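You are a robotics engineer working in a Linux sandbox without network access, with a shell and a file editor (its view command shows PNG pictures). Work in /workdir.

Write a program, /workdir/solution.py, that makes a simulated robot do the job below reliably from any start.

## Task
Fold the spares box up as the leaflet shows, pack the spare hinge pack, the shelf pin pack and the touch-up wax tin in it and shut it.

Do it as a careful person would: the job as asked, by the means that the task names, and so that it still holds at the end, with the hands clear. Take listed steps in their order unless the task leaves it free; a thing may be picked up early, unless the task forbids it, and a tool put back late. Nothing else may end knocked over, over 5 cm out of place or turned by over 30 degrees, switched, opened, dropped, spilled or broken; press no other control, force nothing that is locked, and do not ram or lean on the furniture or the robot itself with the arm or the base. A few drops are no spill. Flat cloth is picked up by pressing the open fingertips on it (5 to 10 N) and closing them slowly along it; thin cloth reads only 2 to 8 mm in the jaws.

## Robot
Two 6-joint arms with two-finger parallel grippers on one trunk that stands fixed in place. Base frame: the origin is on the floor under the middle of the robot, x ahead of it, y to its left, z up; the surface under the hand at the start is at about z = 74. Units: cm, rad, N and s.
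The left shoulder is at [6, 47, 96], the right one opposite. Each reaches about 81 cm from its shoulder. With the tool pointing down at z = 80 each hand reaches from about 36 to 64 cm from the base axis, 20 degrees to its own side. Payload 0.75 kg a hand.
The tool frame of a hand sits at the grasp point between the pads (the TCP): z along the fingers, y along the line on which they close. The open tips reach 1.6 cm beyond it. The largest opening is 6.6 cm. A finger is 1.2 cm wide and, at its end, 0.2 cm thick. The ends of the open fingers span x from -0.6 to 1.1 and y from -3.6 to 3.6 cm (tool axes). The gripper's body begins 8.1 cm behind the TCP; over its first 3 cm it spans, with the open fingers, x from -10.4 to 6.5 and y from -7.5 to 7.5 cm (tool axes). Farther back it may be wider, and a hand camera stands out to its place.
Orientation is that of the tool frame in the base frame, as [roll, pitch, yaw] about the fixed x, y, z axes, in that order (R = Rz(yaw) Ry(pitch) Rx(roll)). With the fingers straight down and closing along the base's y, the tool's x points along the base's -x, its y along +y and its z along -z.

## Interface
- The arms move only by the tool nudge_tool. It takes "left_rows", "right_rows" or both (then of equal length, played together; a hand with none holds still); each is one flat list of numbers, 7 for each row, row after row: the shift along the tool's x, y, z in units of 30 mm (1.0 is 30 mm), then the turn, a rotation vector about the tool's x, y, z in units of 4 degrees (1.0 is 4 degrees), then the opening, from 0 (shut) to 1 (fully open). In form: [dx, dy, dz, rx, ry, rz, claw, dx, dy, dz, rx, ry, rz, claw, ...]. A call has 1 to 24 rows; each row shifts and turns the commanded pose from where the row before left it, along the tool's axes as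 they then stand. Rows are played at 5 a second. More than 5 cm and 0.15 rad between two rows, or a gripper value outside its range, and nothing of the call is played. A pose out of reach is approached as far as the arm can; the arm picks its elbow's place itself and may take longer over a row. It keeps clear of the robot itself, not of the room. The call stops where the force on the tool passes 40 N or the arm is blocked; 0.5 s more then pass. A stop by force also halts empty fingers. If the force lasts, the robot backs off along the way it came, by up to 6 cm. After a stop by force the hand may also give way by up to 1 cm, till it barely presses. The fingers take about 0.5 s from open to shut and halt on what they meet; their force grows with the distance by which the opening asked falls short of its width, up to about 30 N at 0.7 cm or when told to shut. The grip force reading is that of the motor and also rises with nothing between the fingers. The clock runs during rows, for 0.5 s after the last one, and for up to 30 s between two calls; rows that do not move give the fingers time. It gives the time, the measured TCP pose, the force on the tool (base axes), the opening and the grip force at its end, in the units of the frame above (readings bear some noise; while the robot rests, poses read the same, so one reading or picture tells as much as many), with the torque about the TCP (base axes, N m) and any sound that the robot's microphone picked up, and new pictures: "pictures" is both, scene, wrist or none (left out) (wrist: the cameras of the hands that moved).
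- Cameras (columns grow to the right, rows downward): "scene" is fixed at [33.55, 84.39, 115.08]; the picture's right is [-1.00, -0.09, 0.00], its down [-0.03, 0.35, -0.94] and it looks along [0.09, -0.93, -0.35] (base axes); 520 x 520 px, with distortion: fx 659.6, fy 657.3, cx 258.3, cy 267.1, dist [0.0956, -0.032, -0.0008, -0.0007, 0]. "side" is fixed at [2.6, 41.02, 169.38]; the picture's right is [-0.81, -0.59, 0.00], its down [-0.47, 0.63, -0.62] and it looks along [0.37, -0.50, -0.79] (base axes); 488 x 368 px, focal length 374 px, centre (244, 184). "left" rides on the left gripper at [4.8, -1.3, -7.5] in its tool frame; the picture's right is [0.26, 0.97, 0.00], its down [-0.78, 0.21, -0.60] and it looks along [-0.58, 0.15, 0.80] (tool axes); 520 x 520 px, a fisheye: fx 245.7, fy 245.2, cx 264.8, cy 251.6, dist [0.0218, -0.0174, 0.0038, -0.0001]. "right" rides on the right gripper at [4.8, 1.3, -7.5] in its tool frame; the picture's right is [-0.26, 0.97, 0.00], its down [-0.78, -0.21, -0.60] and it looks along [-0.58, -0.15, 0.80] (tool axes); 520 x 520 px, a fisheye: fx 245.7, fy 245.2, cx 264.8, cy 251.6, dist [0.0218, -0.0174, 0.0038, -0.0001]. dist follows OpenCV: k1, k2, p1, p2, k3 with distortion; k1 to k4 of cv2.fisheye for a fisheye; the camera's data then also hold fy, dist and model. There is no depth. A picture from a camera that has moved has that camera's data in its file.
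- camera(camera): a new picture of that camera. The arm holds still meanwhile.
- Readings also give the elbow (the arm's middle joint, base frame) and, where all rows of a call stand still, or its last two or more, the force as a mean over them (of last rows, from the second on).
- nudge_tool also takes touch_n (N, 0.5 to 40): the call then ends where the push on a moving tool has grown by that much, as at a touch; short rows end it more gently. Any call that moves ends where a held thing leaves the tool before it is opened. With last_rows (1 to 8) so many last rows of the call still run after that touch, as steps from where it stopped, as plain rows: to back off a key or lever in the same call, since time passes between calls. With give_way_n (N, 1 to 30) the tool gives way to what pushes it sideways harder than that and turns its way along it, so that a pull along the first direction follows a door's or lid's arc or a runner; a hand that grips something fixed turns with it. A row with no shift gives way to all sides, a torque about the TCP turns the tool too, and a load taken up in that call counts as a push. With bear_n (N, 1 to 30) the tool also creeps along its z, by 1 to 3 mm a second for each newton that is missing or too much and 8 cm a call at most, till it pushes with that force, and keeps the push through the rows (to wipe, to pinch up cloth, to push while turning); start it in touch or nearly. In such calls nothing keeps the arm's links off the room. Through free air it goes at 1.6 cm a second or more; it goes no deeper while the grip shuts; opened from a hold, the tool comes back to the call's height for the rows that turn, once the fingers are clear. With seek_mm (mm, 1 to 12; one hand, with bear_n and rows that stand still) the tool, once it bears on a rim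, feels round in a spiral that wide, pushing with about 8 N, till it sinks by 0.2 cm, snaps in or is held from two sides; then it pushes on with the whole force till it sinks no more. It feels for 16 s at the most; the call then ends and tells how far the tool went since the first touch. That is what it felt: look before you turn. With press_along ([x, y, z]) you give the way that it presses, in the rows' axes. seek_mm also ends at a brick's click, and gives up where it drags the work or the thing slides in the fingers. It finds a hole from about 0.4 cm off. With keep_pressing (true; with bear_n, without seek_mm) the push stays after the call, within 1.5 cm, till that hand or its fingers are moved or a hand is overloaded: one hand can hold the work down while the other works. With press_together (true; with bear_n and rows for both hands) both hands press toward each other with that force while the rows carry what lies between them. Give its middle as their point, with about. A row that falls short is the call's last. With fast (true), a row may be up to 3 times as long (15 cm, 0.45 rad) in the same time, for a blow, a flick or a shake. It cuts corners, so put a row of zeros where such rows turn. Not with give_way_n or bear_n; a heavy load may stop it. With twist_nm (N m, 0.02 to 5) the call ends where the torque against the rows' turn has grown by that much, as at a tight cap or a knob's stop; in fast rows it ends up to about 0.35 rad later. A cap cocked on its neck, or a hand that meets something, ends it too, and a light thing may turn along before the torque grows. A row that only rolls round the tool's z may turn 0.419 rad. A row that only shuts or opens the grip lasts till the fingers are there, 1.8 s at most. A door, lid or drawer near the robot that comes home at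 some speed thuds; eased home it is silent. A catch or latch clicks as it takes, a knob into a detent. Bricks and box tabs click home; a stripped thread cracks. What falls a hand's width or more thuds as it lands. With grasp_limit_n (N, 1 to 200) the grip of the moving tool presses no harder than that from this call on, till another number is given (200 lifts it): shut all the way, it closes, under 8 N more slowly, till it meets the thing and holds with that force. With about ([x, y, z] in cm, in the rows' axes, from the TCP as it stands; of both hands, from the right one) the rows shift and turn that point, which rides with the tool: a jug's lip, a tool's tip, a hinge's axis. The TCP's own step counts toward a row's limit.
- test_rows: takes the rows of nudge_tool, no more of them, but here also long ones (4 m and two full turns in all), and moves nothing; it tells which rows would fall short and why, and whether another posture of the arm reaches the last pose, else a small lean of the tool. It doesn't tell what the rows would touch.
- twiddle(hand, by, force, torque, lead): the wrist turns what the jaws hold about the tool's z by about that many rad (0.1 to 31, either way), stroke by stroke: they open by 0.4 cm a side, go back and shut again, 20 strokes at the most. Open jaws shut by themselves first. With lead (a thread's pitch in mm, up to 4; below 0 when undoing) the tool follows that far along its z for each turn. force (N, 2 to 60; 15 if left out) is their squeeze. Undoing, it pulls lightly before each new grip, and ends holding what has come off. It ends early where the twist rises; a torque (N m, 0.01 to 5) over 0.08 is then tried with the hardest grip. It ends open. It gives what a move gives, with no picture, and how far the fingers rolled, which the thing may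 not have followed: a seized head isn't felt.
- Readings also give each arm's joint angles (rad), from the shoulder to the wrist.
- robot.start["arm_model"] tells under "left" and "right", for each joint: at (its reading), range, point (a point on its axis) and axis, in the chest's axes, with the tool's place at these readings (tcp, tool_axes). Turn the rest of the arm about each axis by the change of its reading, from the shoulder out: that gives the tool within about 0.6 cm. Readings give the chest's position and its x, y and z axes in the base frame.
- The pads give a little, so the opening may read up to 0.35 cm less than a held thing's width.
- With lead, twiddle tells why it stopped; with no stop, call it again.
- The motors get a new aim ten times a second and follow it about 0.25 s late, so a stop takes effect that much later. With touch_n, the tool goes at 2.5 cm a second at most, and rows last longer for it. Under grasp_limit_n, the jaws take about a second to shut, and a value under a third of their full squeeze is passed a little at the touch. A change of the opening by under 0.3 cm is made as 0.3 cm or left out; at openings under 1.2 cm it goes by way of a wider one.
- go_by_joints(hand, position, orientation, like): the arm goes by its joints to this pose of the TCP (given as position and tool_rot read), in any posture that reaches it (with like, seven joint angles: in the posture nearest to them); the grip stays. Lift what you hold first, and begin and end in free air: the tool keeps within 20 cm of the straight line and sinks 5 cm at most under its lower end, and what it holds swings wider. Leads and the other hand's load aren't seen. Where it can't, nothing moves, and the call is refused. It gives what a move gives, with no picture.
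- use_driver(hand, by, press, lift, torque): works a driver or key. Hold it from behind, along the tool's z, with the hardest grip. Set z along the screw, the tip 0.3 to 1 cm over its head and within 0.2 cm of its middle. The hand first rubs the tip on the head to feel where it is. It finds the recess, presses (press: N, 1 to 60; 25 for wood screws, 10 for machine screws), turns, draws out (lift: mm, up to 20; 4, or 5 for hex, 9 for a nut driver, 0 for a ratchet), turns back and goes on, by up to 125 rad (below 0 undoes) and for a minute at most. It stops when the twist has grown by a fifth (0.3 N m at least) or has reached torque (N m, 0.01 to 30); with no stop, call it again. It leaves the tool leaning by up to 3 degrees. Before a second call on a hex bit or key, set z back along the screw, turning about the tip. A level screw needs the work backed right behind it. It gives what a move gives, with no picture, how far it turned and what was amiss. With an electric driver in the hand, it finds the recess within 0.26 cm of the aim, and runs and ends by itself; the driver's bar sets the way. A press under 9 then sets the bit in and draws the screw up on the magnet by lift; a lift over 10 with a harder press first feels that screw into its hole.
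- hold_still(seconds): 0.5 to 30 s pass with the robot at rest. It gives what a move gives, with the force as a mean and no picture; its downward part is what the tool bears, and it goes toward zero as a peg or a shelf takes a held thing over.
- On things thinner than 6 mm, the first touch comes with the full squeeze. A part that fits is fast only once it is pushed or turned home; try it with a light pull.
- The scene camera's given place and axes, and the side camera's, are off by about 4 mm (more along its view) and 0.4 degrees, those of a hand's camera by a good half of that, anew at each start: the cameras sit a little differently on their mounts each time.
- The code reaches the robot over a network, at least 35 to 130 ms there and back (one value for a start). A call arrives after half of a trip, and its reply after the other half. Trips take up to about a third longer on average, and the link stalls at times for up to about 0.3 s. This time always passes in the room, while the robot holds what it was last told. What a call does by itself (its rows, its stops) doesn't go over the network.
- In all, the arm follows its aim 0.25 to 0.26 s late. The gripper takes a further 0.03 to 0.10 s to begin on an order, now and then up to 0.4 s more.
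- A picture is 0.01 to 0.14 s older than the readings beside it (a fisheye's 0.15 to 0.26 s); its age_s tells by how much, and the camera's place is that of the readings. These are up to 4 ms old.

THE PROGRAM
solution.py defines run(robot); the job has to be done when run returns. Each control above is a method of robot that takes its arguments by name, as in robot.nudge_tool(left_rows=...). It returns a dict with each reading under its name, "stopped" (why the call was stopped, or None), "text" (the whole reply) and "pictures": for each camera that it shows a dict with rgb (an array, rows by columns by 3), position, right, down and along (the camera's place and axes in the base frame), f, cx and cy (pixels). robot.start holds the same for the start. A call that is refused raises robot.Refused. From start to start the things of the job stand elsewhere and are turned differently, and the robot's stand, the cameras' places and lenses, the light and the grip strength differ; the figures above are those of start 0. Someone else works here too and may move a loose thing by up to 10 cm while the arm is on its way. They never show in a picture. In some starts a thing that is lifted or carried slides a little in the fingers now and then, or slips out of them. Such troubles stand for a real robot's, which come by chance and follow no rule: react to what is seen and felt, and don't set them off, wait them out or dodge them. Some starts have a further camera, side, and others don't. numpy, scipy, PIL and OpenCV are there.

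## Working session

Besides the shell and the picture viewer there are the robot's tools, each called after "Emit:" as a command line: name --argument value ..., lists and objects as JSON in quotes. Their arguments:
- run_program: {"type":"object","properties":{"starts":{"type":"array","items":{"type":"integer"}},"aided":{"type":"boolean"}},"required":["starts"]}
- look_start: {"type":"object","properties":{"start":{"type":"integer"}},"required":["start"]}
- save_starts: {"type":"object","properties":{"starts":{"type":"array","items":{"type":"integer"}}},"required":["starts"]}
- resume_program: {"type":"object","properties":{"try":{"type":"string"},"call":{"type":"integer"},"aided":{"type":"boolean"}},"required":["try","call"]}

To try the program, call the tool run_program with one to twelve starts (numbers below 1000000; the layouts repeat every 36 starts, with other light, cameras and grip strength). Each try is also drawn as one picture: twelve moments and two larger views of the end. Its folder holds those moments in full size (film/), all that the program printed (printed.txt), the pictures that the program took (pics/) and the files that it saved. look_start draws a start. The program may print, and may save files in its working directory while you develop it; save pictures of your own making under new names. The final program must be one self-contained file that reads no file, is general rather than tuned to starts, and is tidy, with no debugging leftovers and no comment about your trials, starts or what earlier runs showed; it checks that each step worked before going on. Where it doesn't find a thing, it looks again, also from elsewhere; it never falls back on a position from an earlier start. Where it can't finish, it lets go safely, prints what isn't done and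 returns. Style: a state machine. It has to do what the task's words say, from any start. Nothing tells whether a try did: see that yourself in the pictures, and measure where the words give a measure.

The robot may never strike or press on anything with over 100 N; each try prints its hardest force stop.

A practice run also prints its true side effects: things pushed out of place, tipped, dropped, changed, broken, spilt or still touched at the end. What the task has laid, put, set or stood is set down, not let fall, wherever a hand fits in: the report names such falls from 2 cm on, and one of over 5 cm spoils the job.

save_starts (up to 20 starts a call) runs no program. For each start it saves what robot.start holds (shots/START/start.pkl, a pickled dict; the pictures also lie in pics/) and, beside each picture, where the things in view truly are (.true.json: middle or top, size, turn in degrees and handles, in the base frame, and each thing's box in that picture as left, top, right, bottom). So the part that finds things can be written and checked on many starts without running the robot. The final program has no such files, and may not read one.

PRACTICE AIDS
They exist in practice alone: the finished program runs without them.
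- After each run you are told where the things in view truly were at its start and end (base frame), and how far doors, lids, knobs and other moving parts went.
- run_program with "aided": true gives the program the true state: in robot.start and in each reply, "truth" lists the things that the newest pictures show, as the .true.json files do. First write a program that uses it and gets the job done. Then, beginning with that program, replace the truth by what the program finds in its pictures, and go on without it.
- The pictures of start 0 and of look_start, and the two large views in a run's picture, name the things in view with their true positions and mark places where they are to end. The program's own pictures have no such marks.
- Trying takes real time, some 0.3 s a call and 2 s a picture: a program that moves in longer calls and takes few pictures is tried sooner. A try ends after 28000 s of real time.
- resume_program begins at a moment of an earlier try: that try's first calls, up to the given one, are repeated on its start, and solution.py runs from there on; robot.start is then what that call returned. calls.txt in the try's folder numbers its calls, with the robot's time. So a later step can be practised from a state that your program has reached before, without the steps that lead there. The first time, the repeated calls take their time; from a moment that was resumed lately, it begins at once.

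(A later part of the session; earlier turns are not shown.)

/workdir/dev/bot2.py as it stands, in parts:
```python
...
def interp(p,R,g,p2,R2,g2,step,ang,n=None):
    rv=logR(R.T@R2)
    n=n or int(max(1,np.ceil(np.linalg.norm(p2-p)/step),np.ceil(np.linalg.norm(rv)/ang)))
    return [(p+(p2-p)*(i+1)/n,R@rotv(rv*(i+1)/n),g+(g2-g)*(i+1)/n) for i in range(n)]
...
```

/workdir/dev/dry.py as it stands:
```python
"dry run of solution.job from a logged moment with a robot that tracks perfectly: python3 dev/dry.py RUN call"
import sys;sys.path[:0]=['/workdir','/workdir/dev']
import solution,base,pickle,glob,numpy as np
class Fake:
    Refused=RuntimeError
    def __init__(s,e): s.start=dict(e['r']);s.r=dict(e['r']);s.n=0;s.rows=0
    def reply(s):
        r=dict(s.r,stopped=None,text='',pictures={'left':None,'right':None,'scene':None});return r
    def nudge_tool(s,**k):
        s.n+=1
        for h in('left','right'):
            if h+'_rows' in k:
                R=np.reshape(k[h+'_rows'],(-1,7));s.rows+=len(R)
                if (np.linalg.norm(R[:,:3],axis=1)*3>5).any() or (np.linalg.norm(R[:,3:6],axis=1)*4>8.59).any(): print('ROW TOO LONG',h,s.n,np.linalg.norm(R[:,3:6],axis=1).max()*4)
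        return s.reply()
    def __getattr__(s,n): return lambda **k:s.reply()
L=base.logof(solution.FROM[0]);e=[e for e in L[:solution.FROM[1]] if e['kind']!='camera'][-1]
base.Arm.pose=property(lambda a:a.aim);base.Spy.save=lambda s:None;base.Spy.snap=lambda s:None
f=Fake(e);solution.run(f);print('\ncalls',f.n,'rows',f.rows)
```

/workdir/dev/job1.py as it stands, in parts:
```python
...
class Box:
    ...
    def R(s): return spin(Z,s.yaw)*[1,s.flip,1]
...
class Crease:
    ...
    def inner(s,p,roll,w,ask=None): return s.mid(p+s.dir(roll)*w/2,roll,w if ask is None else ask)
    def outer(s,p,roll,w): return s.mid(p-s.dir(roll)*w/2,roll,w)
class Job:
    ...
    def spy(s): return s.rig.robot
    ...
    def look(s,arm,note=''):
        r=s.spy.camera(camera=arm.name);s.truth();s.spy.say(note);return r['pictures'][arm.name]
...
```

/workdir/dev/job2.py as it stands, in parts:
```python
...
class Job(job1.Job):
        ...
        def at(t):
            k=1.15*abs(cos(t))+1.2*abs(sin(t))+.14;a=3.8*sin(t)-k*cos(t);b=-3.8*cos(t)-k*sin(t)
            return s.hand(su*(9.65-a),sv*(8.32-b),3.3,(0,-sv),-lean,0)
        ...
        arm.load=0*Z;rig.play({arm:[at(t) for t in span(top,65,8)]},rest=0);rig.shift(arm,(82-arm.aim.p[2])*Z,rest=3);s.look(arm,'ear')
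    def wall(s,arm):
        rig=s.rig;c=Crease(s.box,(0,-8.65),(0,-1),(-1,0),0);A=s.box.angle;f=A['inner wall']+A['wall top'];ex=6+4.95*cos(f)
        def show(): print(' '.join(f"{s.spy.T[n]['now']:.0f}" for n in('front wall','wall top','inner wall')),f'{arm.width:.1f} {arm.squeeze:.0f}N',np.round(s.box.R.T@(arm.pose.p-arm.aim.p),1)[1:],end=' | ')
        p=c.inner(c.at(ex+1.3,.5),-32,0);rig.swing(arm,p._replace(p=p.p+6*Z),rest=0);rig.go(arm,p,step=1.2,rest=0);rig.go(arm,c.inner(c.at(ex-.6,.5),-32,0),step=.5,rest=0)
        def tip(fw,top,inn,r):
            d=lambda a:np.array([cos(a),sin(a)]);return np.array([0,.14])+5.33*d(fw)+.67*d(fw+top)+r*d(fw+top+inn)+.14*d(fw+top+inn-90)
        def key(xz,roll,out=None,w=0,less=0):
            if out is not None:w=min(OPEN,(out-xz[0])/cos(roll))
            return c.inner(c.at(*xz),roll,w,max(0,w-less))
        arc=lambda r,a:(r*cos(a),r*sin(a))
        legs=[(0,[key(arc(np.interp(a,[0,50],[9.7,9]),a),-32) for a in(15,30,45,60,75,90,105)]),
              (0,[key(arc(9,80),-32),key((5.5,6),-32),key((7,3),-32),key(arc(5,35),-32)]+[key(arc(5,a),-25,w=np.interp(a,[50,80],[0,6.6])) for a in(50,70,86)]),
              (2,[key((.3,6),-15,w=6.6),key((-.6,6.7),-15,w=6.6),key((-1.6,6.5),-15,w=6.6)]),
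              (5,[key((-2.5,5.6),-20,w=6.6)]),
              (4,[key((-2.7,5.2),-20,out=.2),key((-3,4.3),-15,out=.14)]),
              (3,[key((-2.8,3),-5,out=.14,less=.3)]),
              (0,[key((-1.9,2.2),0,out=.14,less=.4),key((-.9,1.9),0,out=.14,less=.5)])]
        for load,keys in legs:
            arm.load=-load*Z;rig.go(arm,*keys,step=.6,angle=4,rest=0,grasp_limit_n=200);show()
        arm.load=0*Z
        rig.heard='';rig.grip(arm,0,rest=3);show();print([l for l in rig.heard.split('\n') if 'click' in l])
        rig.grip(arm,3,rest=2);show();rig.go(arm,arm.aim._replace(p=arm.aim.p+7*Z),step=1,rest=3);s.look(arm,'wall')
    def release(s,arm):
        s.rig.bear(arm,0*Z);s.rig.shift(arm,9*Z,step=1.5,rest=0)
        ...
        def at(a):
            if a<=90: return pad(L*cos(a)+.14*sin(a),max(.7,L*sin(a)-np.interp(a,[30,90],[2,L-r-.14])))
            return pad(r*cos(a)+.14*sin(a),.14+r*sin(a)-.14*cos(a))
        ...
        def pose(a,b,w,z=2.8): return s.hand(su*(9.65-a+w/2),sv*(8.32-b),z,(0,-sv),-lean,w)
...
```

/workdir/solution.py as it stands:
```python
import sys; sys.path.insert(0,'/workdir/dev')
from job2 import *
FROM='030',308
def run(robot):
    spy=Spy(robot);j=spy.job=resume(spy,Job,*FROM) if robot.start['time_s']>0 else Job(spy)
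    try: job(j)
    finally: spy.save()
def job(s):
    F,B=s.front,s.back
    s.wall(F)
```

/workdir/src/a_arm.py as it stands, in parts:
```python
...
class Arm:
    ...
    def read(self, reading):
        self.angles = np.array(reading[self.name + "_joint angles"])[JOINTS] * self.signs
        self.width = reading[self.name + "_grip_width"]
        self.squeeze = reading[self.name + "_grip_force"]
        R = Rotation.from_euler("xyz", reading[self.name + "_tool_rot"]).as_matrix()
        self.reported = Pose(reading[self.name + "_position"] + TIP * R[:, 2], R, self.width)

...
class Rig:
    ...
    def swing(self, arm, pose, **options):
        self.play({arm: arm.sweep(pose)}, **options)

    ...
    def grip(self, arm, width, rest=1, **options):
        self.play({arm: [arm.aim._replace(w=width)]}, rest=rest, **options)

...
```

Emit:
resume_program --try "030_start35" --call 308 --aided true

```text
start 35: the program crashed; ended at 690 s after 11 calls; force stops 1, the hardest at 40 N; side effects: spares box is still touched; spares box inner is still touched; picture: runs/033_start35/film.png
truly, at the start (base frame, cm): spares box middle [37.0, -6.8, 74.1], turned -10.0 degrees; spare hinge pack middle [43.9, -41.1, 75.2], turned -14.0 degrees; spares box inside top [37.1, -6.7, 74.3], turned -10.0 degrees; shelf pin pack middle [34.0, -39.6, 75.1], turned -86.0 degrees; touch-up wax tin middle [58.3, 32.4, 75.2], turned 144.0 degrees; spares box back wall middle [39.1, 4.3, 74.1], turned to -0.0 degrees (shut 90.0, open 0.0); spares box left back ear middle [27.0, 6.5, 74.1], turned to 0.0 degrees (shut 90.0, open 0.0); spares box left side middle [24.9, -4.6, 74.1], turned to 0.0 degrees (shut 90.0, open 0.0); spares box lid middle [41.0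, 14.9, 74.1], turned to 0.0 degrees (shut 90.0, open 0.0); spares box left lid wing middle [30.0, 17.3, 74.1], turned to 0.0 degrees (shut 90.0, open 0.0); spares box right back ear middle [51.2, 2.0, 74.1], turned to 0.0 degrees (shut 90.0, open 0.0); spares box right side middle [49.1, -9.0, 74.1], turned to 0.0 degrees (shut 90.0, open 0.0); spares box right lid wing middle [52.2, 13.2, 74.1], turned to 0.0 degrees (shut 90.0, open 0.0); spares box front wall middle [35.0, -18.0, 74.1], turned to -0.0 degrees (shut 90.0, open 0.0); spares box left front ear middle [22.9, -15.7, 74.1], turned to -0.0 degrees (shut 90.0, open 0.0); spares box inner wall middle [33.9, -23.8, 74.1], turned to -0.0 degrees (shut 90.0, open 0.0)
truly, at the end (base frame, cm): spares box middle [41.2, -5.1, 74.2], turned -2.0 degrees; spare hinge pack middle [43.9, -41.1, 75.2], turned -14.0 degrees; spares box inside top [41.2, -4.9, 74.3], turned -2.0 degrees; shelf pin pack middle [34.0, -39.6, 75.1], turned -86.0 degrees; touch-up wax tin middle [58.3, 32.4, 75.2], turned 144.0 degrees; spares box wall top middle [40.9, -12.7, 79.6], turned to 46.2 degrees (shut 90.0, open 0.0); spares box inner wall middle [41.0, -9.8, 79.8], turned to 34.7 degrees (shut 90.0, open 0.0); spares box front wall middle [40.9, -13.3, 76.8], turned to 98.5 degrees (shut 90.0, open 0.0); spares box back wall middle [41.6, 6.2, 74.2], turned to -0.3 degrees (shut 90.0, open 0.0); spares box right front ear middle [49.6, -11.3, 77.1], turned to 144.9 degrees (shut 90.0, open 0.0); spares box left front ear middle [32.3, -10.6, 77.1], turned to 148.2 degrees (shut 90.0, open 0.0); spares box left side middle [31.0, -4.7, 76.8], turned to 78.3 degrees (shut 90.0, open 0.0); spares box right side middle [51.4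, -5.5, 76.8], turned to 77.3 degrees (shut 90.0, open 0.0); spares box left back ear middle [30.1, 6.3, 76.5], turned to -26.4 degrees (shut 90.0, open 0.0); spares box right back ear middle [52.9, 5.5, 76.5], turned to -21.9 degrees (shut 90.0, open 0.0); spares box lid middle [42.0, 17.0, 74.2], turned to 0.0 degrees (shut 90.0, open 0.0)
truly, parts that move: spares box back wall turns from 90 (shut) to 0 (open) degrees: -0 at the start, -0.3 to 0.1 on the way, -0.3 at the end; spares box left back ear turns from 90 (shut) to 0 (open) degrees: 0 at the start, -26.4 to 0 on the way, -26.4 at the end; spares box left side turns from 90 (shut) to 0 (open) degrees: 0 at the start, 0 to 90.1 on the way, 78.3 at the end; spares box lid turns from 90 (shut) to 0 (open) degrees: 0 at the start, -0.1 to 0 on the way, 0 at the end; spares box left lid wing turns from 90 (shut) to 0 (open) degrees: 0 at the start, 0 to 0 on the way, 0 at the end; spares box right back ear turns from 90 (shut) to 0 (open) degrees: 0 at the start, -22.1 to 0 on the way, -21.9 at the end; spares box right side turns from 90 (shut) to 0 (open) degrees: 0 at the start, 0 to 90.8 on the way, 77.3 at the end; spares box right lid wing turns from 90 (shut) to 0 (open) degrees: 0 at the start, 0 to 0 on the way, 0 at the end
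76 12 52 0.0 11N [-0.2 -0.1] | 84 4 28 6.6 0N [-0.2 -0.3] | 91 10 32 6.5 0N [-1.  -0.2] | 99 31 41 6.5 0N [-0.6  0.3] | 99 48 33 3.2 0N [-0.4  1.5] | Traceback (most recent call last):
  File "<frozen runpy>", line 203, in _run_module_as_main
  File "<frozen runpy>", line 88, in _run_code
  File "solution.py", line 6, in run
    try: job(j)
         ~~~^^^
  File "solution.py", line 10, in job
    s.wall(F)
    ~~~~~~^^^
  File "/workdir/dev/job2.py", line 87, in wall
    arm.load=-load*Z;rig.go(arm,*keys,step=.6,angle=4,rest=0,grasp_limit_n=200);show()
                     ~~~~~~^^^^^^^^^^^^^^^^^^^^^^^^^^^^^^^^^^^^^^^^^^^^^^^^^^^^
  File "/workdir/src/a_arm.py", line 272, in go
    self.play({arm: glide(arm.aim, poses, step, angle)}, **options)
    ~~~~~~~~~^^^^^^^^^^^^^^^^^^^^^^^^^^^^^^^^^^^^^^^^^^^^^^^^^^^^^^
  File "/workdir/src/a_arm.py", line 268, in play
    raise Fault(trouble)
base.Fault: stopped in row 3 (right hand): the force on the tool passed its limit at 40 N (the readings are from after the stop); the commanded pose is now the measured one
```

```bash
cd /workdir; python3 - <<'E'
s=open('dev/job2.py').read()
i=s.index("    def wall(s,arm)");j=s.index("    def release(s,arm)")
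s=s[:i]+'''    def wall(s,arm,passes='123',dx=0,dz=0):
        rig=s.rig;c=Crease(s.box,(0,-8.65),(0,-1),(-1,0),0);c.origin=c.at(dx,dz)
        def show(): print(' '.join(f"{s.spy.T[n]['now']:.0f}" for n in('front wall','wall top','inner wall')),f'{arm.width:.1f} {arm.squeeze:.0f}N',np.round(s.box.R.T@(arm.pose.p-arm.aim.p),1)[1:],end=' | ')
        d=lambda a:np.array([cos(a),sin(a)]);arc=lambda r,a:np.array([0,.14])+r*d(a)
        def tip(fw,top,inn,r): return arc(5.33,fw)+.67*d(fw+top)+r*d(fw+top+inn)+.14*d(fw+top+inn-90)
        def key(xz,roll,out=None,w=0,less=0):
            if out is not None:w=min(OPEN,(out-xz[0])/cos(roll))
            return c.inner(c.at(*xz),roll,w,max(0,w-less))
        def run(*legs):
            for load,keys in legs:
                arm.load=-load*Z;rig.go(arm,*keys,step=.7,angle=4,rest=0,grasp_limit_n=200);show()
            print()
        if '1' in passes:
            A=s.box.angle;ex=6+4.95*cos(A['inner wall']+A['wall top'])
            p=key((ex+1.3,.5),-32);rig.swing(arm,p._replace(p=p.p+6*Z),rest=0);rig.go(arm,p,step=1.2,rest=0)
            run((0,[key((ex-.6,.5),-32)]+[key(arc(np.interp(a,[0,105],[9.7,8.1]),a),-32) for a in(15,30,45,60,75,90,105)]),(0,[key(arc(8.8,80),-32),key(arc(8,45),-32)]))
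        if '2' in passes:
            run((0,[key(arc(6.7,a),-32) for a in(35,50,65)]+[key(tip(72,10,45,.8),-25)]),(8,[key(tip(76,14,62,.8),-20),key(tip(78,50,55,.8),-15)]),(8,[key(tip(78,100,50,.9),-10)]),(0,[key(tip(76,50,50,1.2),-15),key(tip(60,20,40,2),-20),key((4,9),-20)]))
        if '3' in passes:
            run((0,[key((2.2,9),-15,w=6.6),key(tip(70,62,45,3),-15,w=6.6),key(tip(82,72,48,3),-20,w=6.6)]),(2,[key(tip(86,74,48,3),-20,out=.3)]),(2,[key(tip(89,90,60,3.2),-8,out=.14,less=.3)]),(0,[key(tip(89,90,76,3.4),0,out=.14,less=.4),key(tip(89,90,88,3.6),0,out=.14,less=.5)]))
            rig.heard='';rig.grip(arm,0,rest=3);show();print([l for l in rig.heard.split('\\n') if 'click' in l])
            rig.grip(arm,3,rest=2);show();rig.go(arm,arm.aim._replace(p=arm.aim.p+7*Z),step=1,rest=3);s.look(arm,'wall')
'''+s[j:]
open('dev/job2.py','w').write(s)
E
python3 dev/dry.py 2>&1 | tail -1 | cut -c1-300
```

```text
calls 16 rows 130
```

Emit:
resume_program --try "030_start35" --call 308 --aided true

```text
start 35: the program ran to its end; ended at 701 s after 18 calls; force stops 0; side effects: none; picture: runs/034_start35/film.png
truly, at the start (base frame, cm): spares box middle [37.0, -6.8, 74.1], turned -10.0 degrees; spare hinge pack middle [43.9, -41.1, 75.2], turned -14.0 degrees; spares box inside top [37.1, -6.7, 74.3], turned -10.0 degrees; shelf pin pack middle [34.0, -39.6, 75.1], turned -86.0 degrees; touch-up wax tin middle [58.3, 32.4, 75.2], turned 144.0 degrees; spares box back wall middle [39.1, 4.3, 74.1], turned to -0.0 degrees (shut 90.0, open 0.0); spares box left back ear middle [27.0, 6.5, 74.1], turned to 0.0 degrees (shut 90.0, open 0.0); spares box left side middle [24.9, -4.6, 74.1], turned to 0.0 degrees (shut 90.0, open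 0.0); spares box lid middle [41.0, 14.9, 74.1], turned to 0.0 degrees (shut 90.0, open 0.0); spares box left lid wing middle [30.0, 17.3, 74.1], turned to 0.0 degrees (shut 90.0, open 0.0); spares box right back ear middle [51.2, 2.0, 74.1], turned to 0.0 degrees (shut 90.0, open 0.0); spares box right side middle [49.1, -9.0, 74.1], turned to 0.0 degrees (shut 90.0, open 0.0); spares box right lid wing middle [52.2, 13.2, 74.1], turned to 0.0 degrees (shut 90.0, open 0.0); spares box front wall middle [35.0, -18.0, 74.1], turned to -0.0 degrees (shut 90.0, open 0.0); spares box left front ear middle [22.9, -15.7, 74.1], turned to -0.0 degrees (shut 90.0, open 0.0); spares box inner wall middle [33.9, -23.8, 74.1], turned to -0.0 degrees (shut 90.0, open 0.0)
truly, at the end (base frame, cm): spares box middle [40.8, -6.2, 74.2], turned -3.0 degrees; spare hinge pack middle [43.9, -41.1, 75.2], turned -14.0 degrees; spares box inside top [40.8, -6.1, 74.3], turned -3.0 degrees; shelf pin pack middle [34.0, -39.6, 75.1], turned -86.0 degrees; touch-up wax tin middle [58.3, 32.4, 75.2], turned 144.0 degrees; spares box inner wall middle [40.4, -16.2, 80.3], turned to 66.1 degrees (shut 90.0, open 0.0); spares box back wall middle [41.4, 5.1, 74.2], turned to -0.1 degrees (shut 90.0, open 0.0); spares box wall top middle [40.3, -18.3, 78.6], turned to 30.4 degrees (shut 90.0, open 0.0); spares box front wall middle [40.4, -16.6, 76.2], turned to 50.7 degrees (shut 90.0, open 0.0); spares box right front ear middle [47.3, -15.1, 76.9], turned to 85.6 degrees (shut 90.0, open 0.0); spares box left front ear middle [33.6, -14.5, 76.9], turned to 85.6 degrees (shut 90.0, open 0.0); spares box left side middle [31.1, -5.8, 76.8], turned to 87.9 degrees (shut 90.0, open 0.0);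 spares box right side middle [50.6, -6.7, 76.8], turned to 87.9 degrees (shut 90.0, open 0.0); spares box left back ear middle [30.4, 5.2, 76.8], turned to -25.3 degrees (shut 90.0, open 0.0); spares box right back ear middle [52.2, 4.3, 76.8], turned to -22.1 degrees (shut 90.0, open 0.0); spares box lid middle [41.9, 15.9, 74.1], turned to 0.1 degrees (shut 90.0, open 0.0)
truly, parts that move: spares box back wall turns from 90 (shut) to 0 (open) degrees: -0 at the start, -0.2 to 0.1 on the way, -0.1 at the end; spares box left back ear turns from 90 (shut) to 0 (open) degrees: 0 at the start, -25.3 to 0 on the way, -25.3 at the end; spares box left side turns from 90 (shut) to 0 (open) degrees: 0 at the start, 0 to 90.1 on the way, 87.9 at the end; spares box lid turns from 90 (shut) to 0 (open) degrees: 0 at the start, -0.1 to 0.1 on the way, 0.1 at the end; spares box left lid wing turns from 90 (shut) to 0 (open) degrees: 0 at the start, 0 to 0 on the way, 0 at the end; spares box right back ear turns from 90 (shut) to 0 (open) degrees: 0 at the start, -22.1 to 0 on the way, -22.1 at the end; spares box right side turns from 90 (shut) to 0 (open) degrees: 0 at the start, 0 to 90.8 on the way, 87.9 at the end; spares box right lid wing turns from 90 (shut) to 0 (open) degrees: 0 at the start, 0 to 0 on the way, 0 at the end
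72 14 62 0.0 11N [-0.1  0.1] | 37 4 33 0.0 11N [ 0.1 -0.2] | 
71 4 32 0.0 11N [-0.3 -0.1] | 86 4 31 0.0 11N [-0.4  0. ] | 91 4 31 0.0 11N [0.  1.2] | 50 4 31 0.0 12N [-0.1 -0.2] | 
91 51 60 6.6 0N [0.1 0.5] | 87 54 66 3.5 2N [0.2 0.2] | 89 52 110 1.6 8N [0.3 0.6] | 90 56 122 0.9 16N [0.9 1.2] | 
90 59 121 0.8 16N [0.8 1.1] | []
88 45 103 3.0 0N [0.5 0.8] | #326 wall ls=88 rs=88 lfe=86 rfe=86 lbe=-25 rbe=-22 fw=51 top=30 in=66 flap=25? lw=14? rw=16? | 40.8 -6.2 -3
```

```bash
cd /workdir; python3 - <<'E'
s=open('dev/job2.py').read()
i=s.index("        if '2' in passes:");j=s.index("            rig.heard='';rig.grip(arm,0,rest=3)")
s=s[:i]+'''        if '3' in passes:
            run((0,[key((4,8.6),-20),key((2.6,8.2),-15,w=5),key((-.15,7),-15,w=5)]),(4,[key((-1,6.5),-18,out=2.5),key((-1.5,5.7),-20,out=1)]),(4,[key((-1.55,5.3),-20,out=.14),key((-1.55,4.6),-15,out=.14)]),(4,[key((-1.55,3.8),-8,out=.14,less=.3)]),(0,[key((-1.5,2.6),0,out=.14,less=.4),key((-.9,2.2),0,out=.14,less=.5)]))
'''+s[j:]
open('dev/job2.py','w').write(s)
E
python3 dev/dry.py 2>&1 | tail -1 | cut -c1-300
```

```text
calls 13 rows 106
```

Emit:
resume_program --try "030_start35" --call 308 --aided true

```text
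start 35: the program crashed; ended at 686 s after 10 calls; force stops 1, the hardest at 40 N; side effects: spares box is still touched; spares box inner is still touched; picture: runs/035_start35/film.png
truly, at the start (base frame, cm): spares box middle [37.0, -6.8, 74.1], turned -10.0 degrees; spare hinge pack middle [43.9, -41.1, 75.2], turned -14.0 degrees; spares box inside top [37.1, -6.7, 74.3], turned -10.0 degrees; shelf pin pack middle [34.0, -39.6, 75.1], turned -86.0 degrees; touch-up wax tin middle [58.3, 32.4, 75.2], turned 144.0 degrees; spares box back wall middle [39.1, 4.3, 74.1], turned to -0.0 degrees (shut 90.0, open 0.0); spares box left back ear middle [27.0, 6.5, 74.1], turned to 0.0 degrees (shut 90.0, open 0.0); spares box left side middle [24.9, -4.6, 74.1], turned to 0.0 degrees (shut 90.0, open 0.0); spares box lid middle [41.0, 14.9, 74.1], turned to 0.0 degrees (shut 90.0, open 0.0); spares box left lid wing middle [30.0, 17.3, 74.1], turned to 0.0 degrees (shut 90.0, open 0.0); spares box right back ear middle [51.2, 2.0, 74.1], turned to 0.0 degrees (shut 90.0, open 0.0); spares box right side middle [49.1, -9.0, 74.1], turned to 0.0 degrees (shut 90.0, open 0.0); spares box right lid wing middle [52.2, 13.2, 74.1], turned to 0.0 degrees (shut 90.0, open 0.0); spares box front wall middle [35.0, -18.0, 74.1], turned to -0.0 degrees (shut 90.0, open 0.0); spares box left front ear middle [22.9, -15.7, 74.1], turned to -0.0 degrees (shut 90.0, open 0.0); spares box inner wall middle [33.9, -23.8, 74.1], turned to -0.0 degrees (shut 90.0, open 0.0)
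truly, at the end (base frame, cm): spares box middle [40.8, -5.4, 74.1], turned -3.0 degrees; spare hinge pack middle [43.9, -41.1, 75.2], turned -14.0 degrees; spares box inside top [40.8, -5.2, 74.3], turned -3.0 degrees; shelf pin pack middle [34.0, -39.6, 75.1], turned -86.0 degrees; touch-up wax tin middle [58.3, 32.4, 75.2], turned 144.0 degrees; spares box wall top middle [40.4, -13.7, 79.8], turned to 20.5 degrees (shut 90.0, open 0.0); spares box inner wall middle [40.5, -11.0, 80.2], turned to 65.7 degrees (shut 90.0, open 0.0); spares box front wall middle [40.4, -13.9, 76.8], turned to 91.7 degrees (shut 90.0, open 0.0); spares box back wall middle [41.3, 5.9, 74.1], turned to 0.0 degrees (shut 90.0, open 0.0); spares box right front ear middle [47.6, -13.2, 77.1], turned to 105.2 degrees (shut 90.0, open 0.0); spares box left front ear middle [33.3, -12.7, 77.1], turned to 103.8 degrees (shut 90.0, open 0.0); spares box left side middle [30.8, -4.9, 76.8], turned to 83.4 degrees (shut 90.0, open 0.0); spares box right side middle [50.7, -5.8, 76.8], turned to 83.8 degrees (shut 90.0, open 0.0); spares box left back ear middle [30.1, 6.1, 76.6], turned to -25.2 degrees (shut 90.0, open 0.0); spares box right back ear middle [52.3, 5.2, 76.7], turned to -22.1 degrees (shut 90.0, open 0.0); spares box lid middle [41.8, 16.7, 74.1], turned to -0.0 degrees (shut 90.0, open 0.0)
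truly, parts that move: spares box back wall turns from 90 (shut) to 0 (open) degrees: -0 at the start, -0 to 0.1 on the way, 0 at the end; spares box left back ear turns from 90 (shut) to 0 (open) degrees: 0 at the start, -25.2 to 0 on the way, -25.2 at the end; spares box left side turns from 90 (shut) to 0 (open) degrees: 0 at the start, 0 to 90.1 on the way, 83.4 at the end; spares box lid turns from 90 (shut) to 0 (open) degrees: 0 at the start, -0.1 to 0 on the way, -0 at the end; spares box left lid wing turns from 90 (shut) to 0 (open) degrees: 0 at the start, 0 to 0 on the way, 0 at the end; spares box right back ear turns from 90 (shut) to 0 (open) degrees: 0 at the start, -22.1 to 0 on the way, -22.1 at the end; spares box right side turns from 90 (shut) to 0 (open) degrees: 0 at the start, 0 to 90.8 on the way, 83.8 at the end; spares box right lid wing turns from 90 (shut) to 0 (open) degrees: 0 at the start, 0 to 0 on the way, 0 at the end
70 14 64 0.0 11N [-0.1  0.1] | 36 5 35 0.0 11N [ 0.1 -0.2] | 
64 14 68 4.9 0N [-0.2  0.1] | 81 11 70 2.7 0N [0.5 1.2] | 91 13 64 1.7 0N [0.7 1.9] | 91 15 69 1.5 1N [0.7 2.5] | Traceback (most recent call last):
  File "<frozen runpy>", line 203, in _run_module_as_main
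  File "<frozen runpy>", line 88, in _run_code
  File "solution.py", line 6, in run
    try: job(j)
         ~~~^^^
  File "solution.py", line 10, in job
    s.wall(F)
    ~~~~~~^^^
  File "/workdir/dev/job2.py", line 86, in wall
    run((0,[key((4,8.6),-20),key((2.6,8.2),-15,w=5),key((-.15,7),-15,w=5)]),(4,[key((-1,6.5),-18,out=2.5),key((-1.5,5.7),-20,out=1)]),(4,[key((-1.55,5.3),-20,out=.14),key((-1.55,4.6),-15,out=.14)]),(4,[key((-1.55,3.8),-8,out=.14,less=.3)]),(0,[key((-1.5,2.6),0,out=.14,less=.4),key((-.9,2.2),0,out=.14,less=.5)]))
    ~~~^^^^^^^^^^^^^^^^^^^^^^^^^^^^^^^^^^^^^^^^^^^^^^^^^^^^^^^^^^^^^^^^^^^^^^^^^^^^^^^^^^^^^^^^^^^^^^^^^^^^^^^^^^^^^^^^^^^^^^^^^^^^^^^^^^^^^^^^^^^^^^^^^^^^^^^^^^^^^^^^^^^^^^^^^^^^^^^^^^^^^^^^^^^^^^^^^^^^^^^^^^^^^^^^^^^^^^^^^^^^^^^^^^^^^^^^^^^^^^^^^^^^^^^^^^^^^^^^^^^^^^^^^^^^^^^^^^^^^^^^^^^^^^^^^^^^^^^^^^^^^^^^^^
  File "/workdir/dev/job2.py", line 79, in run
    arm.load=-load*Z;rig.go(arm,*keys,step=.7,angle=4,rest=0,grasp_limit_n=200);show()
                     ~~~~~~^^^^^^^^^^^^^^^^^^^^^^^^^^^^^^^^^^^^^^^^^^^^^^^^^^^^
  File "/workdir/src/a_arm.py", line 272, in go
    self.play({arm: glide(arm.aim, poses, step, angle)}, **options)
    ~~~~~~~~~^^^^^^^^^^^^^^^^^^^^^^^^^^^^^^^^^^^^^^^^^^^^^^^^^^^^^^
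  File "/workdir/src/a_arm.py", line 268, in play
    raise Fault(trouble)
base.Fault: stopped in row 3 (right hand): the force on the tool passed its limit at 40 N (the readings are from after the stop); the commanded pose is now the measured one
```

```bash
cd /workdir; python3 - <<'E'
s=open('dev/job2.py').read()
i=s.index("        if '3' in passes:");j=s.index("            rig.heard='';rig.grip(arm,0,rest=3)")
s=s[:i]+'''        if '3' in passes:
            run((0,[key(arc(7.2,a),-35,w=np.interp(a,[50,80],[0,4.5])) for a in(35,50,65,80,90)]+[key((-.75,7.3),-35,w=4.5)]),(3,[key((-1.4,6.75),-35,w=4.5),key((-1.85,5.8),-33,w=4.5)]),(4,[key((-1.85,5.6),-30,out=.2),key((-1.75,4.5),-18,out=.14)]),(3,[key((-1.7,3.6),-6,out=.14,less=.3)]),(0,[key((-1.5,2.6),0,out=.14,less=.4),key((-.9,2.2),0,out=.14,less=.5)]))
'''+s[j:]
open('dev/job2.py','w').write(s)
s=open('solution.py').read()
s=s.replace("    finally:","    except Fault as e: print('FAULT',e)\n    finally:")
open('solution.py','w').write(s)
E
python3 dev/dry.py 2>&1 | tail -3 | cut -c1-300
```

```text
0 2 27 6.5 0N [0. 0.] | #322 wall ls=90? rs=91? lfe=83? rfe=81? lbe=-25? rbe=-22? in=27? flap=25? lw=14? rw=16? | 40.8 -5.4 -3 

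calls 13 rows 109
```

Emit:
resume_program --try "030_start35" --call 308 --aided true

```text
start 35: the program ran to its end; ended at 693 s after 14 calls; force stops 0; side effects: spares box is still touched; picture: runs/036_start35/film.png
truly, at the start (base frame, cm): spares box middle [37.0, -6.8, 74.1], turned -10.0 degrees; spare hinge pack middle [43.9, -41.1, 75.2], turned -14.0 degrees; spares box inside top [37.1, -6.7, 74.3], turned -10.0 degrees; shelf pin pack middle [34.0, -39.6, 75.1], turned -86.0 degrees; touch-up wax tin middle [58.3, 32.4, 75.2], turned 144.0 degrees; spares box back wall middle [39.1, 4.3, 74.1], turned to -0.0 degrees (shut 90.0, open 0.0); spares box left back ear middle [27.0, 6.5, 74.1], turned to 0.0 degrees (shut 90.0, open 0.0); spares box left side middle [24.9, -4.6, 74.1], turned to 0.0 degrees (shut 90.0, open 0.0); spares box lid middle [41.0, 14.9, 74.1], turned to 0.0 degrees (shut 90.0, open 0.0); spares box left lid wing middle [30.0, 17.3, 74.1], turned to 0.0 degrees (shut 90.0, open 0.0); spares box right back ear middle [51.2, 2.0, 74.1], turned to 0.0 degrees (shut 90.0, open 0.0); spares box right side middle [49.1, -9.0, 74.1], turned to 0.0 degrees (shut 90.0, open 0.0); spares box right lid wing middle [52.2, 13.2, 74.1], turned to 0.0 degrees (shut 90.0, open 0.0); spares box front wall middle [35.0, -18.0, 74.1], turned to -0.0 degrees (shut 90.0, open 0.0); spares box left front ear middle [22.9, -15.7, 74.1], turned to -0.0 degrees (shut 90.0, open 0.0); spares box inner wall middle [33.9, -23.8, 74.1], turned to -0.0 degrees (shut 90.0, open 0.0)
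truly, at the end (base frame, cm): spares box middle [40.8, -5.4, 74.1], turned -3.0 degrees; spare hinge pack middle [43.9, -41.1, 75.2], turned -14.0 degrees; spares box inside top [40.8, -5.3, 74.3], turned -3.0 degrees; shelf pin pack middle [34.0, -39.6, 75.1], turned -86.0 degrees; touch-up wax tin middle [58.3, 32.4, 75.2], turned 144.0 degrees; spares box inner wall middle [40.3, -15.9, 80.7], turned to 71.8 degrees (shut 90.0, open 0.0); spares box back wall middle [41.3, 5.9, 74.2], turned to 0.1 degrees (shut 90.0, open 0.0); spares box wall top middle [40.2, -17.6, 78.6], turned to 12.3 degrees (shut 90.0, open 0.0); spares box front wall middle [40.3, -15.8, 76.2], turned to 51.0 degrees (shut 90.0, open 0.0); spares box right front ear middle [47.2, -14.4, 77.0], turned to 84.8 degrees (shut 90.0, open 0.0); spares box left front ear middle [33.5, -13.7, 77.0], turned to 84.8 degrees (shut 90.0, open 0.0); spares box left side middle [31.0, -5.0, 76.8], turned to 86.9 degrees (shut 90.0, open 0.0); spares box right side middle [50.5, -5.9, 76.8], turned to 86.9 degrees (shut 90.0, open 0.0); spares box left back ear middle [30.2, 6.0, 76.7], turned to -25.2 degrees (shut 90.0, open 0.0); spares box right back ear middle [52.2, 5.1, 76.7], turned to -22.1 degrees (shut 90.0, open 0.0); spares box lid middle [41.8, 16.7, 74.2], turned to -0.1 degrees (shut 90.0, open 0.0)
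truly, parts that move: spares box back wall turns from 90 (shut) to 0 (open) degrees: -0 at the start, -0 to 0.1 on the way, 0.1 at the end; spares box left back ear turns from 90 (shut) to 0 (open) degrees: 0 at the start, -25.2 to 0 on the way, -25.2 at the end; spares box left side turns from 90 (shut) to 0 (open) degrees: 0 at the start, 0 to 90.1 on the way, 86.9 at the end; spares box lid turns from 90 (shut) to 0 (open) degrees: 0 at the start, -0.1 to 0 on the way, -0.1 at the end; spares box left lid wing turns from 90 (shut) to 0 (open) degrees: 0 at the start, 0 to 0 on the way, 0 at the end; spares box right back ear turns from 90 (shut) to 0 (open) degrees: 0 at the start, -22.1 to 0 on the way, -22.1 at the end; spares box right side turns from 90 (shut) to 0 (open) degrees: 0 at the start, 0 to 90.8 on the way, 86.9 at the end; spares box right lid wing turns from 90 (shut) to 0 (open) degrees: 0 at the start, 0 to 0 on the way, 0 at the end
70 14 64 0.0 11N [-0.1  0. ] | 36 4 34 0.0 11N [ 0.1 -0.1] | 
85 6 39 4.5 0N [-0.1 -0.1] | 90 16 67 4.6 1N [0.1 0.3] | 90 18 110 2.0 2N [0.3 0.4] | 90 20 119 1.8 11N [0.3 0.9] | 90 26 121 1.6 24N [0.6 2.1] | 
90 30 126 1.4 22N [0.5 1.9] | []
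90 28 126 3.1 2N [0.5 0.3] | #322 wall ls=87 rs=87 lfe=85 rfe=85 lbe=-25 rbe=-22 fw=51 top=12 in=72 flap=25? lw=14? rw=16? | 40.8 -5.4 -3
```

```bash
cd /workdir; python3 - <<'E'
s=open('dev/job2.py').read()
i=s.index("        if '3' in passes:");j=s.index("            rig.heard='';rig.grip(arm,0,rest=3)")
s=s[:i]+'''        if '2' in passes:
            mid=lambda r,a,roll,w:c.mid(c.at(*arc(r,a)),roll,w)
            run((0,[key((8.5,7),-25),key((8.5,10.5),-20),c.mid(c.at(6.2,10),-20,5),mid(4.6,42,-20,4)]),(0,[mid(4.6,42,-20,2),mid(4.6,45,-20,0),mid(4.6,45,-19,0)]),(0,[mid(4.8,35,0,0)]),(0,[mid(5,25,20,0)]),(0,[mid(5.1,20,35,0)]),(0,[mid(5.3,33,10,0),mid(5.5,35,10,4),c.mid(c.at(3.5,10),0,4),key((6,9.5),-20)]))
        if '3' in passes:
            run((0,[key((4,7),-20),key(tip(60,62,25,3),-15,w=5),key(tip(80,72,35,3),-20,w=6.6)]),(2,[key(tip(86,76,38,3),-20,out=.3)]),(2,[key(tip(89,90,55,3.2),-8,out=.14,less=.3)]),(0,[key(tip(89,90,76,3.4),0,out=.14,less=.4),key(tip(89,90,88,3.6),0,out=.14,less=.5)]))
'''+s[j:]
open('dev/job2.py','w').write(s)
E
python3 dev/dry.py 2>&1 | tail -3 | cut -c1-300
```

```text
0 2 27 6.5 0N [0. 0.] | #328 wall ls=90? rs=91? lfe=83? rfe=81? lbe=-25? rbe=-22? in=27? flap=25? lw=14? rw=16? | 40.8 -5.4 -3 

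calls 19 rows 166
```

Emit:
resume_program --try "030_start35" --call 308 --aided true

```text
start 35: the program ran to its end; ended at 708 s after 20 calls; force stops 0; side effects: spares box is still touched; picture: runs/037_start35/film.png
truly, at the start (base frame, cm): spares box middle [37.0, -6.8, 74.1], turned -10.0 degrees; spare hinge pack middle [43.9, -41.1, 75.2], turned -14.0 degrees; spares box inside top [37.1, -6.7, 74.3], turned -10.0 degrees; shelf pin pack middle [34.0, -39.6, 75.1], turned -86.0 degrees; touch-up wax tin middle [58.3, 32.4, 75.2], turned 144.0 degrees; spares box back wall middle [39.1, 4.3, 74.1], turned to -0.0 degrees (shut 90.0, open 0.0); spares box left back ear middle [27.0, 6.5, 74.1], turned to 0.0 degrees (shut 90.0, open 0.0); spares box left side middle [24.9, -4.6, 74.1], turned to 0.0 degrees (shut 90.0, open 0.0); spares box lid middle [41.0, 14.9, 74.1], turned to 0.0 degrees (shut 90.0, open 0.0); spares box left lid wing middle [30.0, 17.3, 74.1], turned to 0.0 degrees (shut 90.0, open 0.0); spares box right back ear middle [51.2, 2.0, 74.1], turned to 0.0 degrees (shut 90.0, open 0.0); spares box right side middle [49.1, -9.0, 74.1], turned to 0.0 degrees (shut 90.0, open 0.0); spares box right lid wing middle [52.2, 13.2, 74.1], turned to 0.0 degrees (shut 90.0, open 0.0); spares box front wall middle [35.0, -18.0, 74.1], turned to -0.0 degrees (shut 90.0, open 0.0); spares box left front ear middle [22.9, -15.7, 74.1], turned to -0.0 degrees (shut 90.0, open 0.0); spares box inner wall middle [33.9, -23.8, 74.1], turned to -0.0 degrees (shut 90.0, open 0.0)
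truly, at the end (base frame, cm): spares box middle [40.8, -5.4, 74.1], turned -3.0 degrees; spare hinge pack middle [43.9, -41.1, 75.2], turned -14.0 degrees; spares box inside top [40.8, -5.2, 74.3], turned -3.0 degrees; shelf pin pack middle [34.0, -39.6, 75.1], turned -86.0 degrees; touch-up wax tin middle [58.3, 32.4, 75.2], turned 144.0 degrees; spares box inner wall middle [40.3, -15.4, 80.2], turned to 60.8 degrees (shut 90.0, open 0.0); spares box back wall middle [41.3, 5.9, 74.2], turned to 0.1 degrees (shut 90.0, open 0.0); spares box wall top middle [40.2, -17.6, 78.5], turned to 38.9 degrees (shut 90.0, open 0.0); spares box front wall middle [40.3, -15.8, 76.2], turned to 48.6 degrees (shut 90.0, open 0.0); spares box right front ear middle [47.0, -14.2, 76.8], turned to 87.6 degrees (shut 90.0, open 0.0); spares box left front ear middle [33.7, -13.5, 76.7], turned to 88.2 degrees (shut 90.0, open 0.0); spares box left side middle [31.2, -4.9, 76.8], turned to 91.3 degrees (shut 90.0, open 0.0); spares box right side middle [50.4, -5.9, 76.8], turned to 90.6 degrees (shut 90.0, open 0.0); spares box left back ear middle [30.5, 6.1, 76.8], turned to -25.3 degrees (shut 90.0, open 0.0); spares box right back ear middle [52.0, 5.1, 76.8], turned to -22.1 degrees (shut 90.0, open 0.0); spares box lid middle [41.9, 16.7, 74.2], turned to -0.1 degrees (shut 90.0, open 0.0)
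truly, parts that move: spares box back wall turns from 90 (shut) to 0 (open) degrees: -0 at the start, -0 to 0.1 on the way, 0.1 at the end; spares box left back ear turns from 90 (shut) to 0 (open) degrees: 0 at the start, -25.3 to 0 on the way, -25.3 at the end; spares box left side turns from 90 (shut) to 0 (open) degrees: 0 at the start, 0 to 92 on the way, 91.3 at the end; spares box lid turns from 90 (shut) to 0 (open) degrees: 0 at the start, -0.1 to 0 on the way, -0.1 at the end; spares box left lid wing turns from 90 (shut) to 0 (open) degrees: 0 at the start, 0 to 0 on the way, 0 at the end; spares box right back ear turns from 90 (shut) to 0 (open) degrees: 0 at the start, -22.1 to 0 on the way, -22.1 at the end; spares box right side turns from 90 (shut) to 0 (open) degrees: 0 at the start, 0 to 90.8 on the way, 90.6 at the end; spares box right lid wing turns from 90 (shut) to 0 (open) degrees: 0 at the start, 0 to 0 on the way, 0 at the end
70 14 63 0.0 11N [-0.1  0.1] | 37 5 34 0.0 11N [ 0.2 -0.2] | 
32 4 32 4.0 0N [-0.  -0.1] | 45 11 27 0.6 25N [ 0.1 -0.1] | 50 20 26 0.7 25N [1.  0.8] | 24 65 28 0.3 25N [-0.1  0.2] | 20 77 33 0.4 25N [0.  0.4] | 30 38 25 0.0 17N [ 0.1 -0.1] | 
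68 64 48 6.6 0N [-0.  0.] | 75 61 58 3.8 4N [-0.5  0.1] | 86 26 109 2.7 18N [0.1 1. ] | 90 69 111 0.8 18N [0.2 0.7] | 
90 69 111 0.8 17N [0.3 0.7] | []
89 64 100 3.1 1N [ 0.1 -0. ] | #328 wall ls=91 rs=91 lfe=88 rfe=88 lbe=-25 rbe=-22 fw=49 top=39 in=61 flap=25? lw=14? rw=16? | 40.8 -5.4 -3
```

```bash
cd /workdir; python3 - <<'E'
s=open('dev/job2.py').read()
i=s.index("        if '2' in passes:");j=s.index("    def release(s,arm)")
s=s[:i]+'''        mid=lambda r,a,roll,w:c.mid(c.at(*arc(r,a)),roll,w)
        if '2' in passes:
            run((0,[key((8.5,7),-25),key((8.5,10.5),-20),c.mid(c.at(6.2,10),-20,5),mid(4.6,42,-20,4),mid(4.6,42,-20,2),mid(4.6,45,-20,0),mid(4.6,45,-19,0)]),(0,[mid(4.8,35,0,0),mid(5,25,20,0)]),(3,[mid(5.1,17,35,0),mid(5.1,15,48,0)]))
            s.spy.hold_still(seconds=8)
            run((0,[mid(5.3,33,25,0),mid(5.5,35,25,4),c.mid(c.at(0,10),20,4),c.mid(c.at(2,11),0,4),key((5,9.5),-25)]))
        if '3' in passes:
            run((0,[key((3,7.6),-28),key((.6,7.4),-28,w=5),key((-1.2,6.6),-28,w=5)]),(0,[key((-1.3,6.6),-28,out=2.1),key((-3.3,6.2),-24,out=.14)]),(2,[key((-3.1,4.6),-15,out=.14,less=.2)]),(2,[key((-2.4,3.2),-5,out=.14,less=.3)]),(0,[key((-1.5,2.5),0,out=.14,less=.4),key((-.9,2.4),0,out=.14,less=.5)]))
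            rig.heard='';rig.grip(arm,0,rest=3);show()
            for b in(10,20):
                rig.go(arm,c.inner(c.at(-.8,2.4-b*.02),b,.85+3*sin(b),0),angle=3,rest=2);show()
            print([l for l in rig.heard.split('\\n') if 'click' in l])
            rig.go(arm,c.mid(c.at(-.33,2.6),5,3),rest=2);show();rig.go(arm,arm.aim._replace(p=arm.aim.p+7*Z),step=1,rest=3);s.look(arm,'wall')
'''+s[j:]
open('dev/job2.py','w').write(s)
E
python3 dev/dry.py 2>&1 | tail -3 | cut -c1-300
```

```text
0 2 27 6.5 0N [0. 0.] | #331 wall ls=90? rs=91? lfe=83? rfe=81? lbe=-25? rbe=-22? in=27? flap=25? lw=14? rw=16? | 40.8 -5.4 -3 

calls 21 rows 193
```

Emit:
resume_program --try "030_start35" --call 308 --aided true

```text
start 35: the program ran to its end; ended at 713 s after 16 calls; force stops 1, the hardest at 40 N; side effects: spares box is still touched; spares box inner is still touched; picture: runs/038_start35/film.png
truly, at the start (base frame, cm): spares box middle [37.0, -6.8, 74.1], turned -10.0 degrees; spare hinge pack middle [43.9, -41.1, 75.2], turned -14.0 degrees; spares box inside top [37.1, -6.7, 74.3], turned -10.0 degrees; shelf pin pack middle [34.0, -39.6, 75.1], turned -86.0 degrees; touch-up wax tin middle [58.3, 32.4, 75.2], turned 144.0 degrees; spares box back wall middle [39.1, 4.3, 74.1], turned to -0.0 degrees (shut 90.0, open 0.0); spares box left back ear middle [27.0, 6.5, 74.1], turned to 0.0 degrees (shut 90.0, open 0.0); spares box left side middle [24.9, -4.6, 74.1], turned to 0.0 degrees (shut 90.0, open 0.0); spares box lid middle [41.0, 14.9, 74.1], turned to 0.0 degrees (shut 90.0, open 0.0); spares box left lid wing middle [30.0, 17.3, 74.1], turned to 0.0 degrees (shut 90.0, open 0.0); spares box right back ear middle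 [51.2, 2.0, 74.1], turned to 0.0 degrees (shut 90.0, open 0.0); spares box right side middle [49.1, -9.0, 74.1], turned to 0.0 degrees (shut 90.0, open 0.0); spares box right lid wing middle [52.2, 13.2, 74.1], turned to 0.0 degrees (shut 90.0, open 0.0); spares box front wall middle [35.0, -18.0, 74.1], turned to -0.0 degrees (shut 90.0, open 0.0); spares box left front ear middle [22.9, -15.7, 74.1], turned to -0.0 degrees (shut 90.0, open 0.0); spares box inner wall middle [33.9, -23.8, 74.1], turned to -0.0 degrees (shut 90.0, open 0.0)
truly, at the end (base frame, cm): spares box middle [41.0, -5.2, 74.1], turned -3.0 degrees; spare hinge pack middle [43.9, -41.1, 75.2], turned -14.0 degrees; spares box inside top [41.0, -5.0, 74.3], turned -3.0 degrees; shelf pin pack middle [34.0, -39.6, 75.1], turned -86.0 degrees; touch-up wax tin middle [58.3, 32.4, 75.2], turned 144.0 degrees; spares box inner wall middle [40.6, -14.4, 79.2], turned to 33.0 degrees (shut 90.0, open 0.0); spares box wall top middle [40.5, -17.2, 78.3], turned to 85.5 degrees (shut 90.0, open 0.0); spares box front wall middle [40.5, -15.6, 76.1], turned to 47.1 degrees (shut 90.0, open 0.0); spares box back wall middle [41.5, 6.2, 74.1], turned to 0.0 degrees (shut 90.0, open 0.0); spares box right front ear middle [47.6, -13.2, 76.9], turned to 101.6 degrees (shut 90.0, open 0.0); spares box left front ear middle [33.8, -12.7, 76.9], turned to 99.9 degrees (shut 90.0, open 0.0); spares box left side middle [31.3, -4.7, 76.8], turned to 88.0 degrees (shut 90.0, open 0.0); spares box right side middle [50.8, -5.6, 76.8], turned to 87.2 degrees (shut 90.0, open 0.0); spares box left back ear middle [30.5, 6.3, 76.8], turned to -25.2 degrees (shut 90.0, open 0.0); spares box right back ear middle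 [52.4, 5.4, 76.7], turned to -22.1 degrees (shut 90.0, open 0.0); spares box lid middle [42.0, 16.9, 74.2], turned to -0.0 degrees (shut 90.0, open 0.0)
truly, parts that move: spares box back wall turns from 90 (shut) to 0 (open) degrees: -0 at the start, -0 to 0.1 on the way, 0 at the end; spares box left back ear turns from 90 (shut) to 0 (open) degrees: 0 at the start, -25.2 to 0 on the way, -25.2 at the end; spares box left side turns from 90 (shut) to 0 (open) degrees: 0 at the start, 0 to 90.1 on the way, 88 at the end; spares box lid turns from 90 (shut) to 0 (open) degrees: 0 at the start, -0.1 to 0 on the way, -0 at the end; spares box left lid wing turns from 90 (shut) to 0 (open) degrees: 0 at the start, 0 to 0 on the way, 0 at the end; spares box right back ear turns from 90 (shut) to 0 (open) degrees: 0 at the start, -22.1 to 0 on the way, -22.1 at the end; spares box right side turns from 90 (shut) to 0 (open) degrees: 0 at the start, 0 to 90.8 on the way, 87.2 at the end; spares box right lid wing turns from 90 (shut) to 0 (open) degrees: 0 at the start, 0 to 0 on the way, 0 at the end
71 14 62 0.0 11N [-0.2  0.1] | 37 4 34 0.0 11N [ 0.1 -0.1] | 
42 12 26 0.5 25N [-0.3 -0.1] | 25 63 29 0.3 26N [-0.   0.3] | 13 94 35 0.4 25N [-0.1  0.2] | 
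26 55 28 0.0 19N [ 0.1 -0.1] | 
28 79 38 5.0 1N [-0.  -0.1] | 47 87 32 4.0 3N [-1.   0.3] | 48 91 27 3.3 4N [-0.7  1.3] | FAULT stopped in row 2 (right hand): the force on the tool passed its limit at 40 N (the readings are from after the stop); the commanded pose is now the measured one
```

```bash
cd /workdir; python3 - <<'E'
s=open('dev/job2.py').read()
i=s.index("            run((0,[mid(5.3,33,25,0)");j=s.index("            rig.heard='';rig.grip(arm,0,rest=3)")
s=s[:i]+'''            run((0,[mid(5.3,26,15,0),mid(5.5,28,15,5)]))
        out=lambda xz,roll,w,less=0:c.outer(c.at(*xz),roll,w)._replace(w=w-less)
        if '3' in passes:
            run((0,[out((7.2,2.2),0,6.6),out((6,1.8),-25,6.6)]+[out(arc(4.7,a)+.14*d(a-90),np.interp(a,[30,85],[-25,-40]),6.6) for a in(25,45,60,75,88)]),
                (0,[out((.2,4.8),-40,4.2),out((.14,4.8),-20,3.8)]),(2,[out((.14,4.6),0,3.4,.1)]),(2,[out((.14,3.2),0,2.6,.2)]),(0,[out((.14,2.5),0,1.6,.4),out((.14,2.4),0,1,.5)]))
'''+s[j:]
open('dev/job2.py','w').write(s)
E
python3 dev/dry.py 2>&1 | tail -3 | cut -c1-300
```

```text
0 2 27 6.5 0N [0. 0.] | #330 wall ls=90? rs=91? lfe=83? rfe=81? lbe=-25? rbe=-22? in=27? flap=25? lw=14? rw=16? | 40.8 -5.4 -3 

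calls 20 rows 191
```

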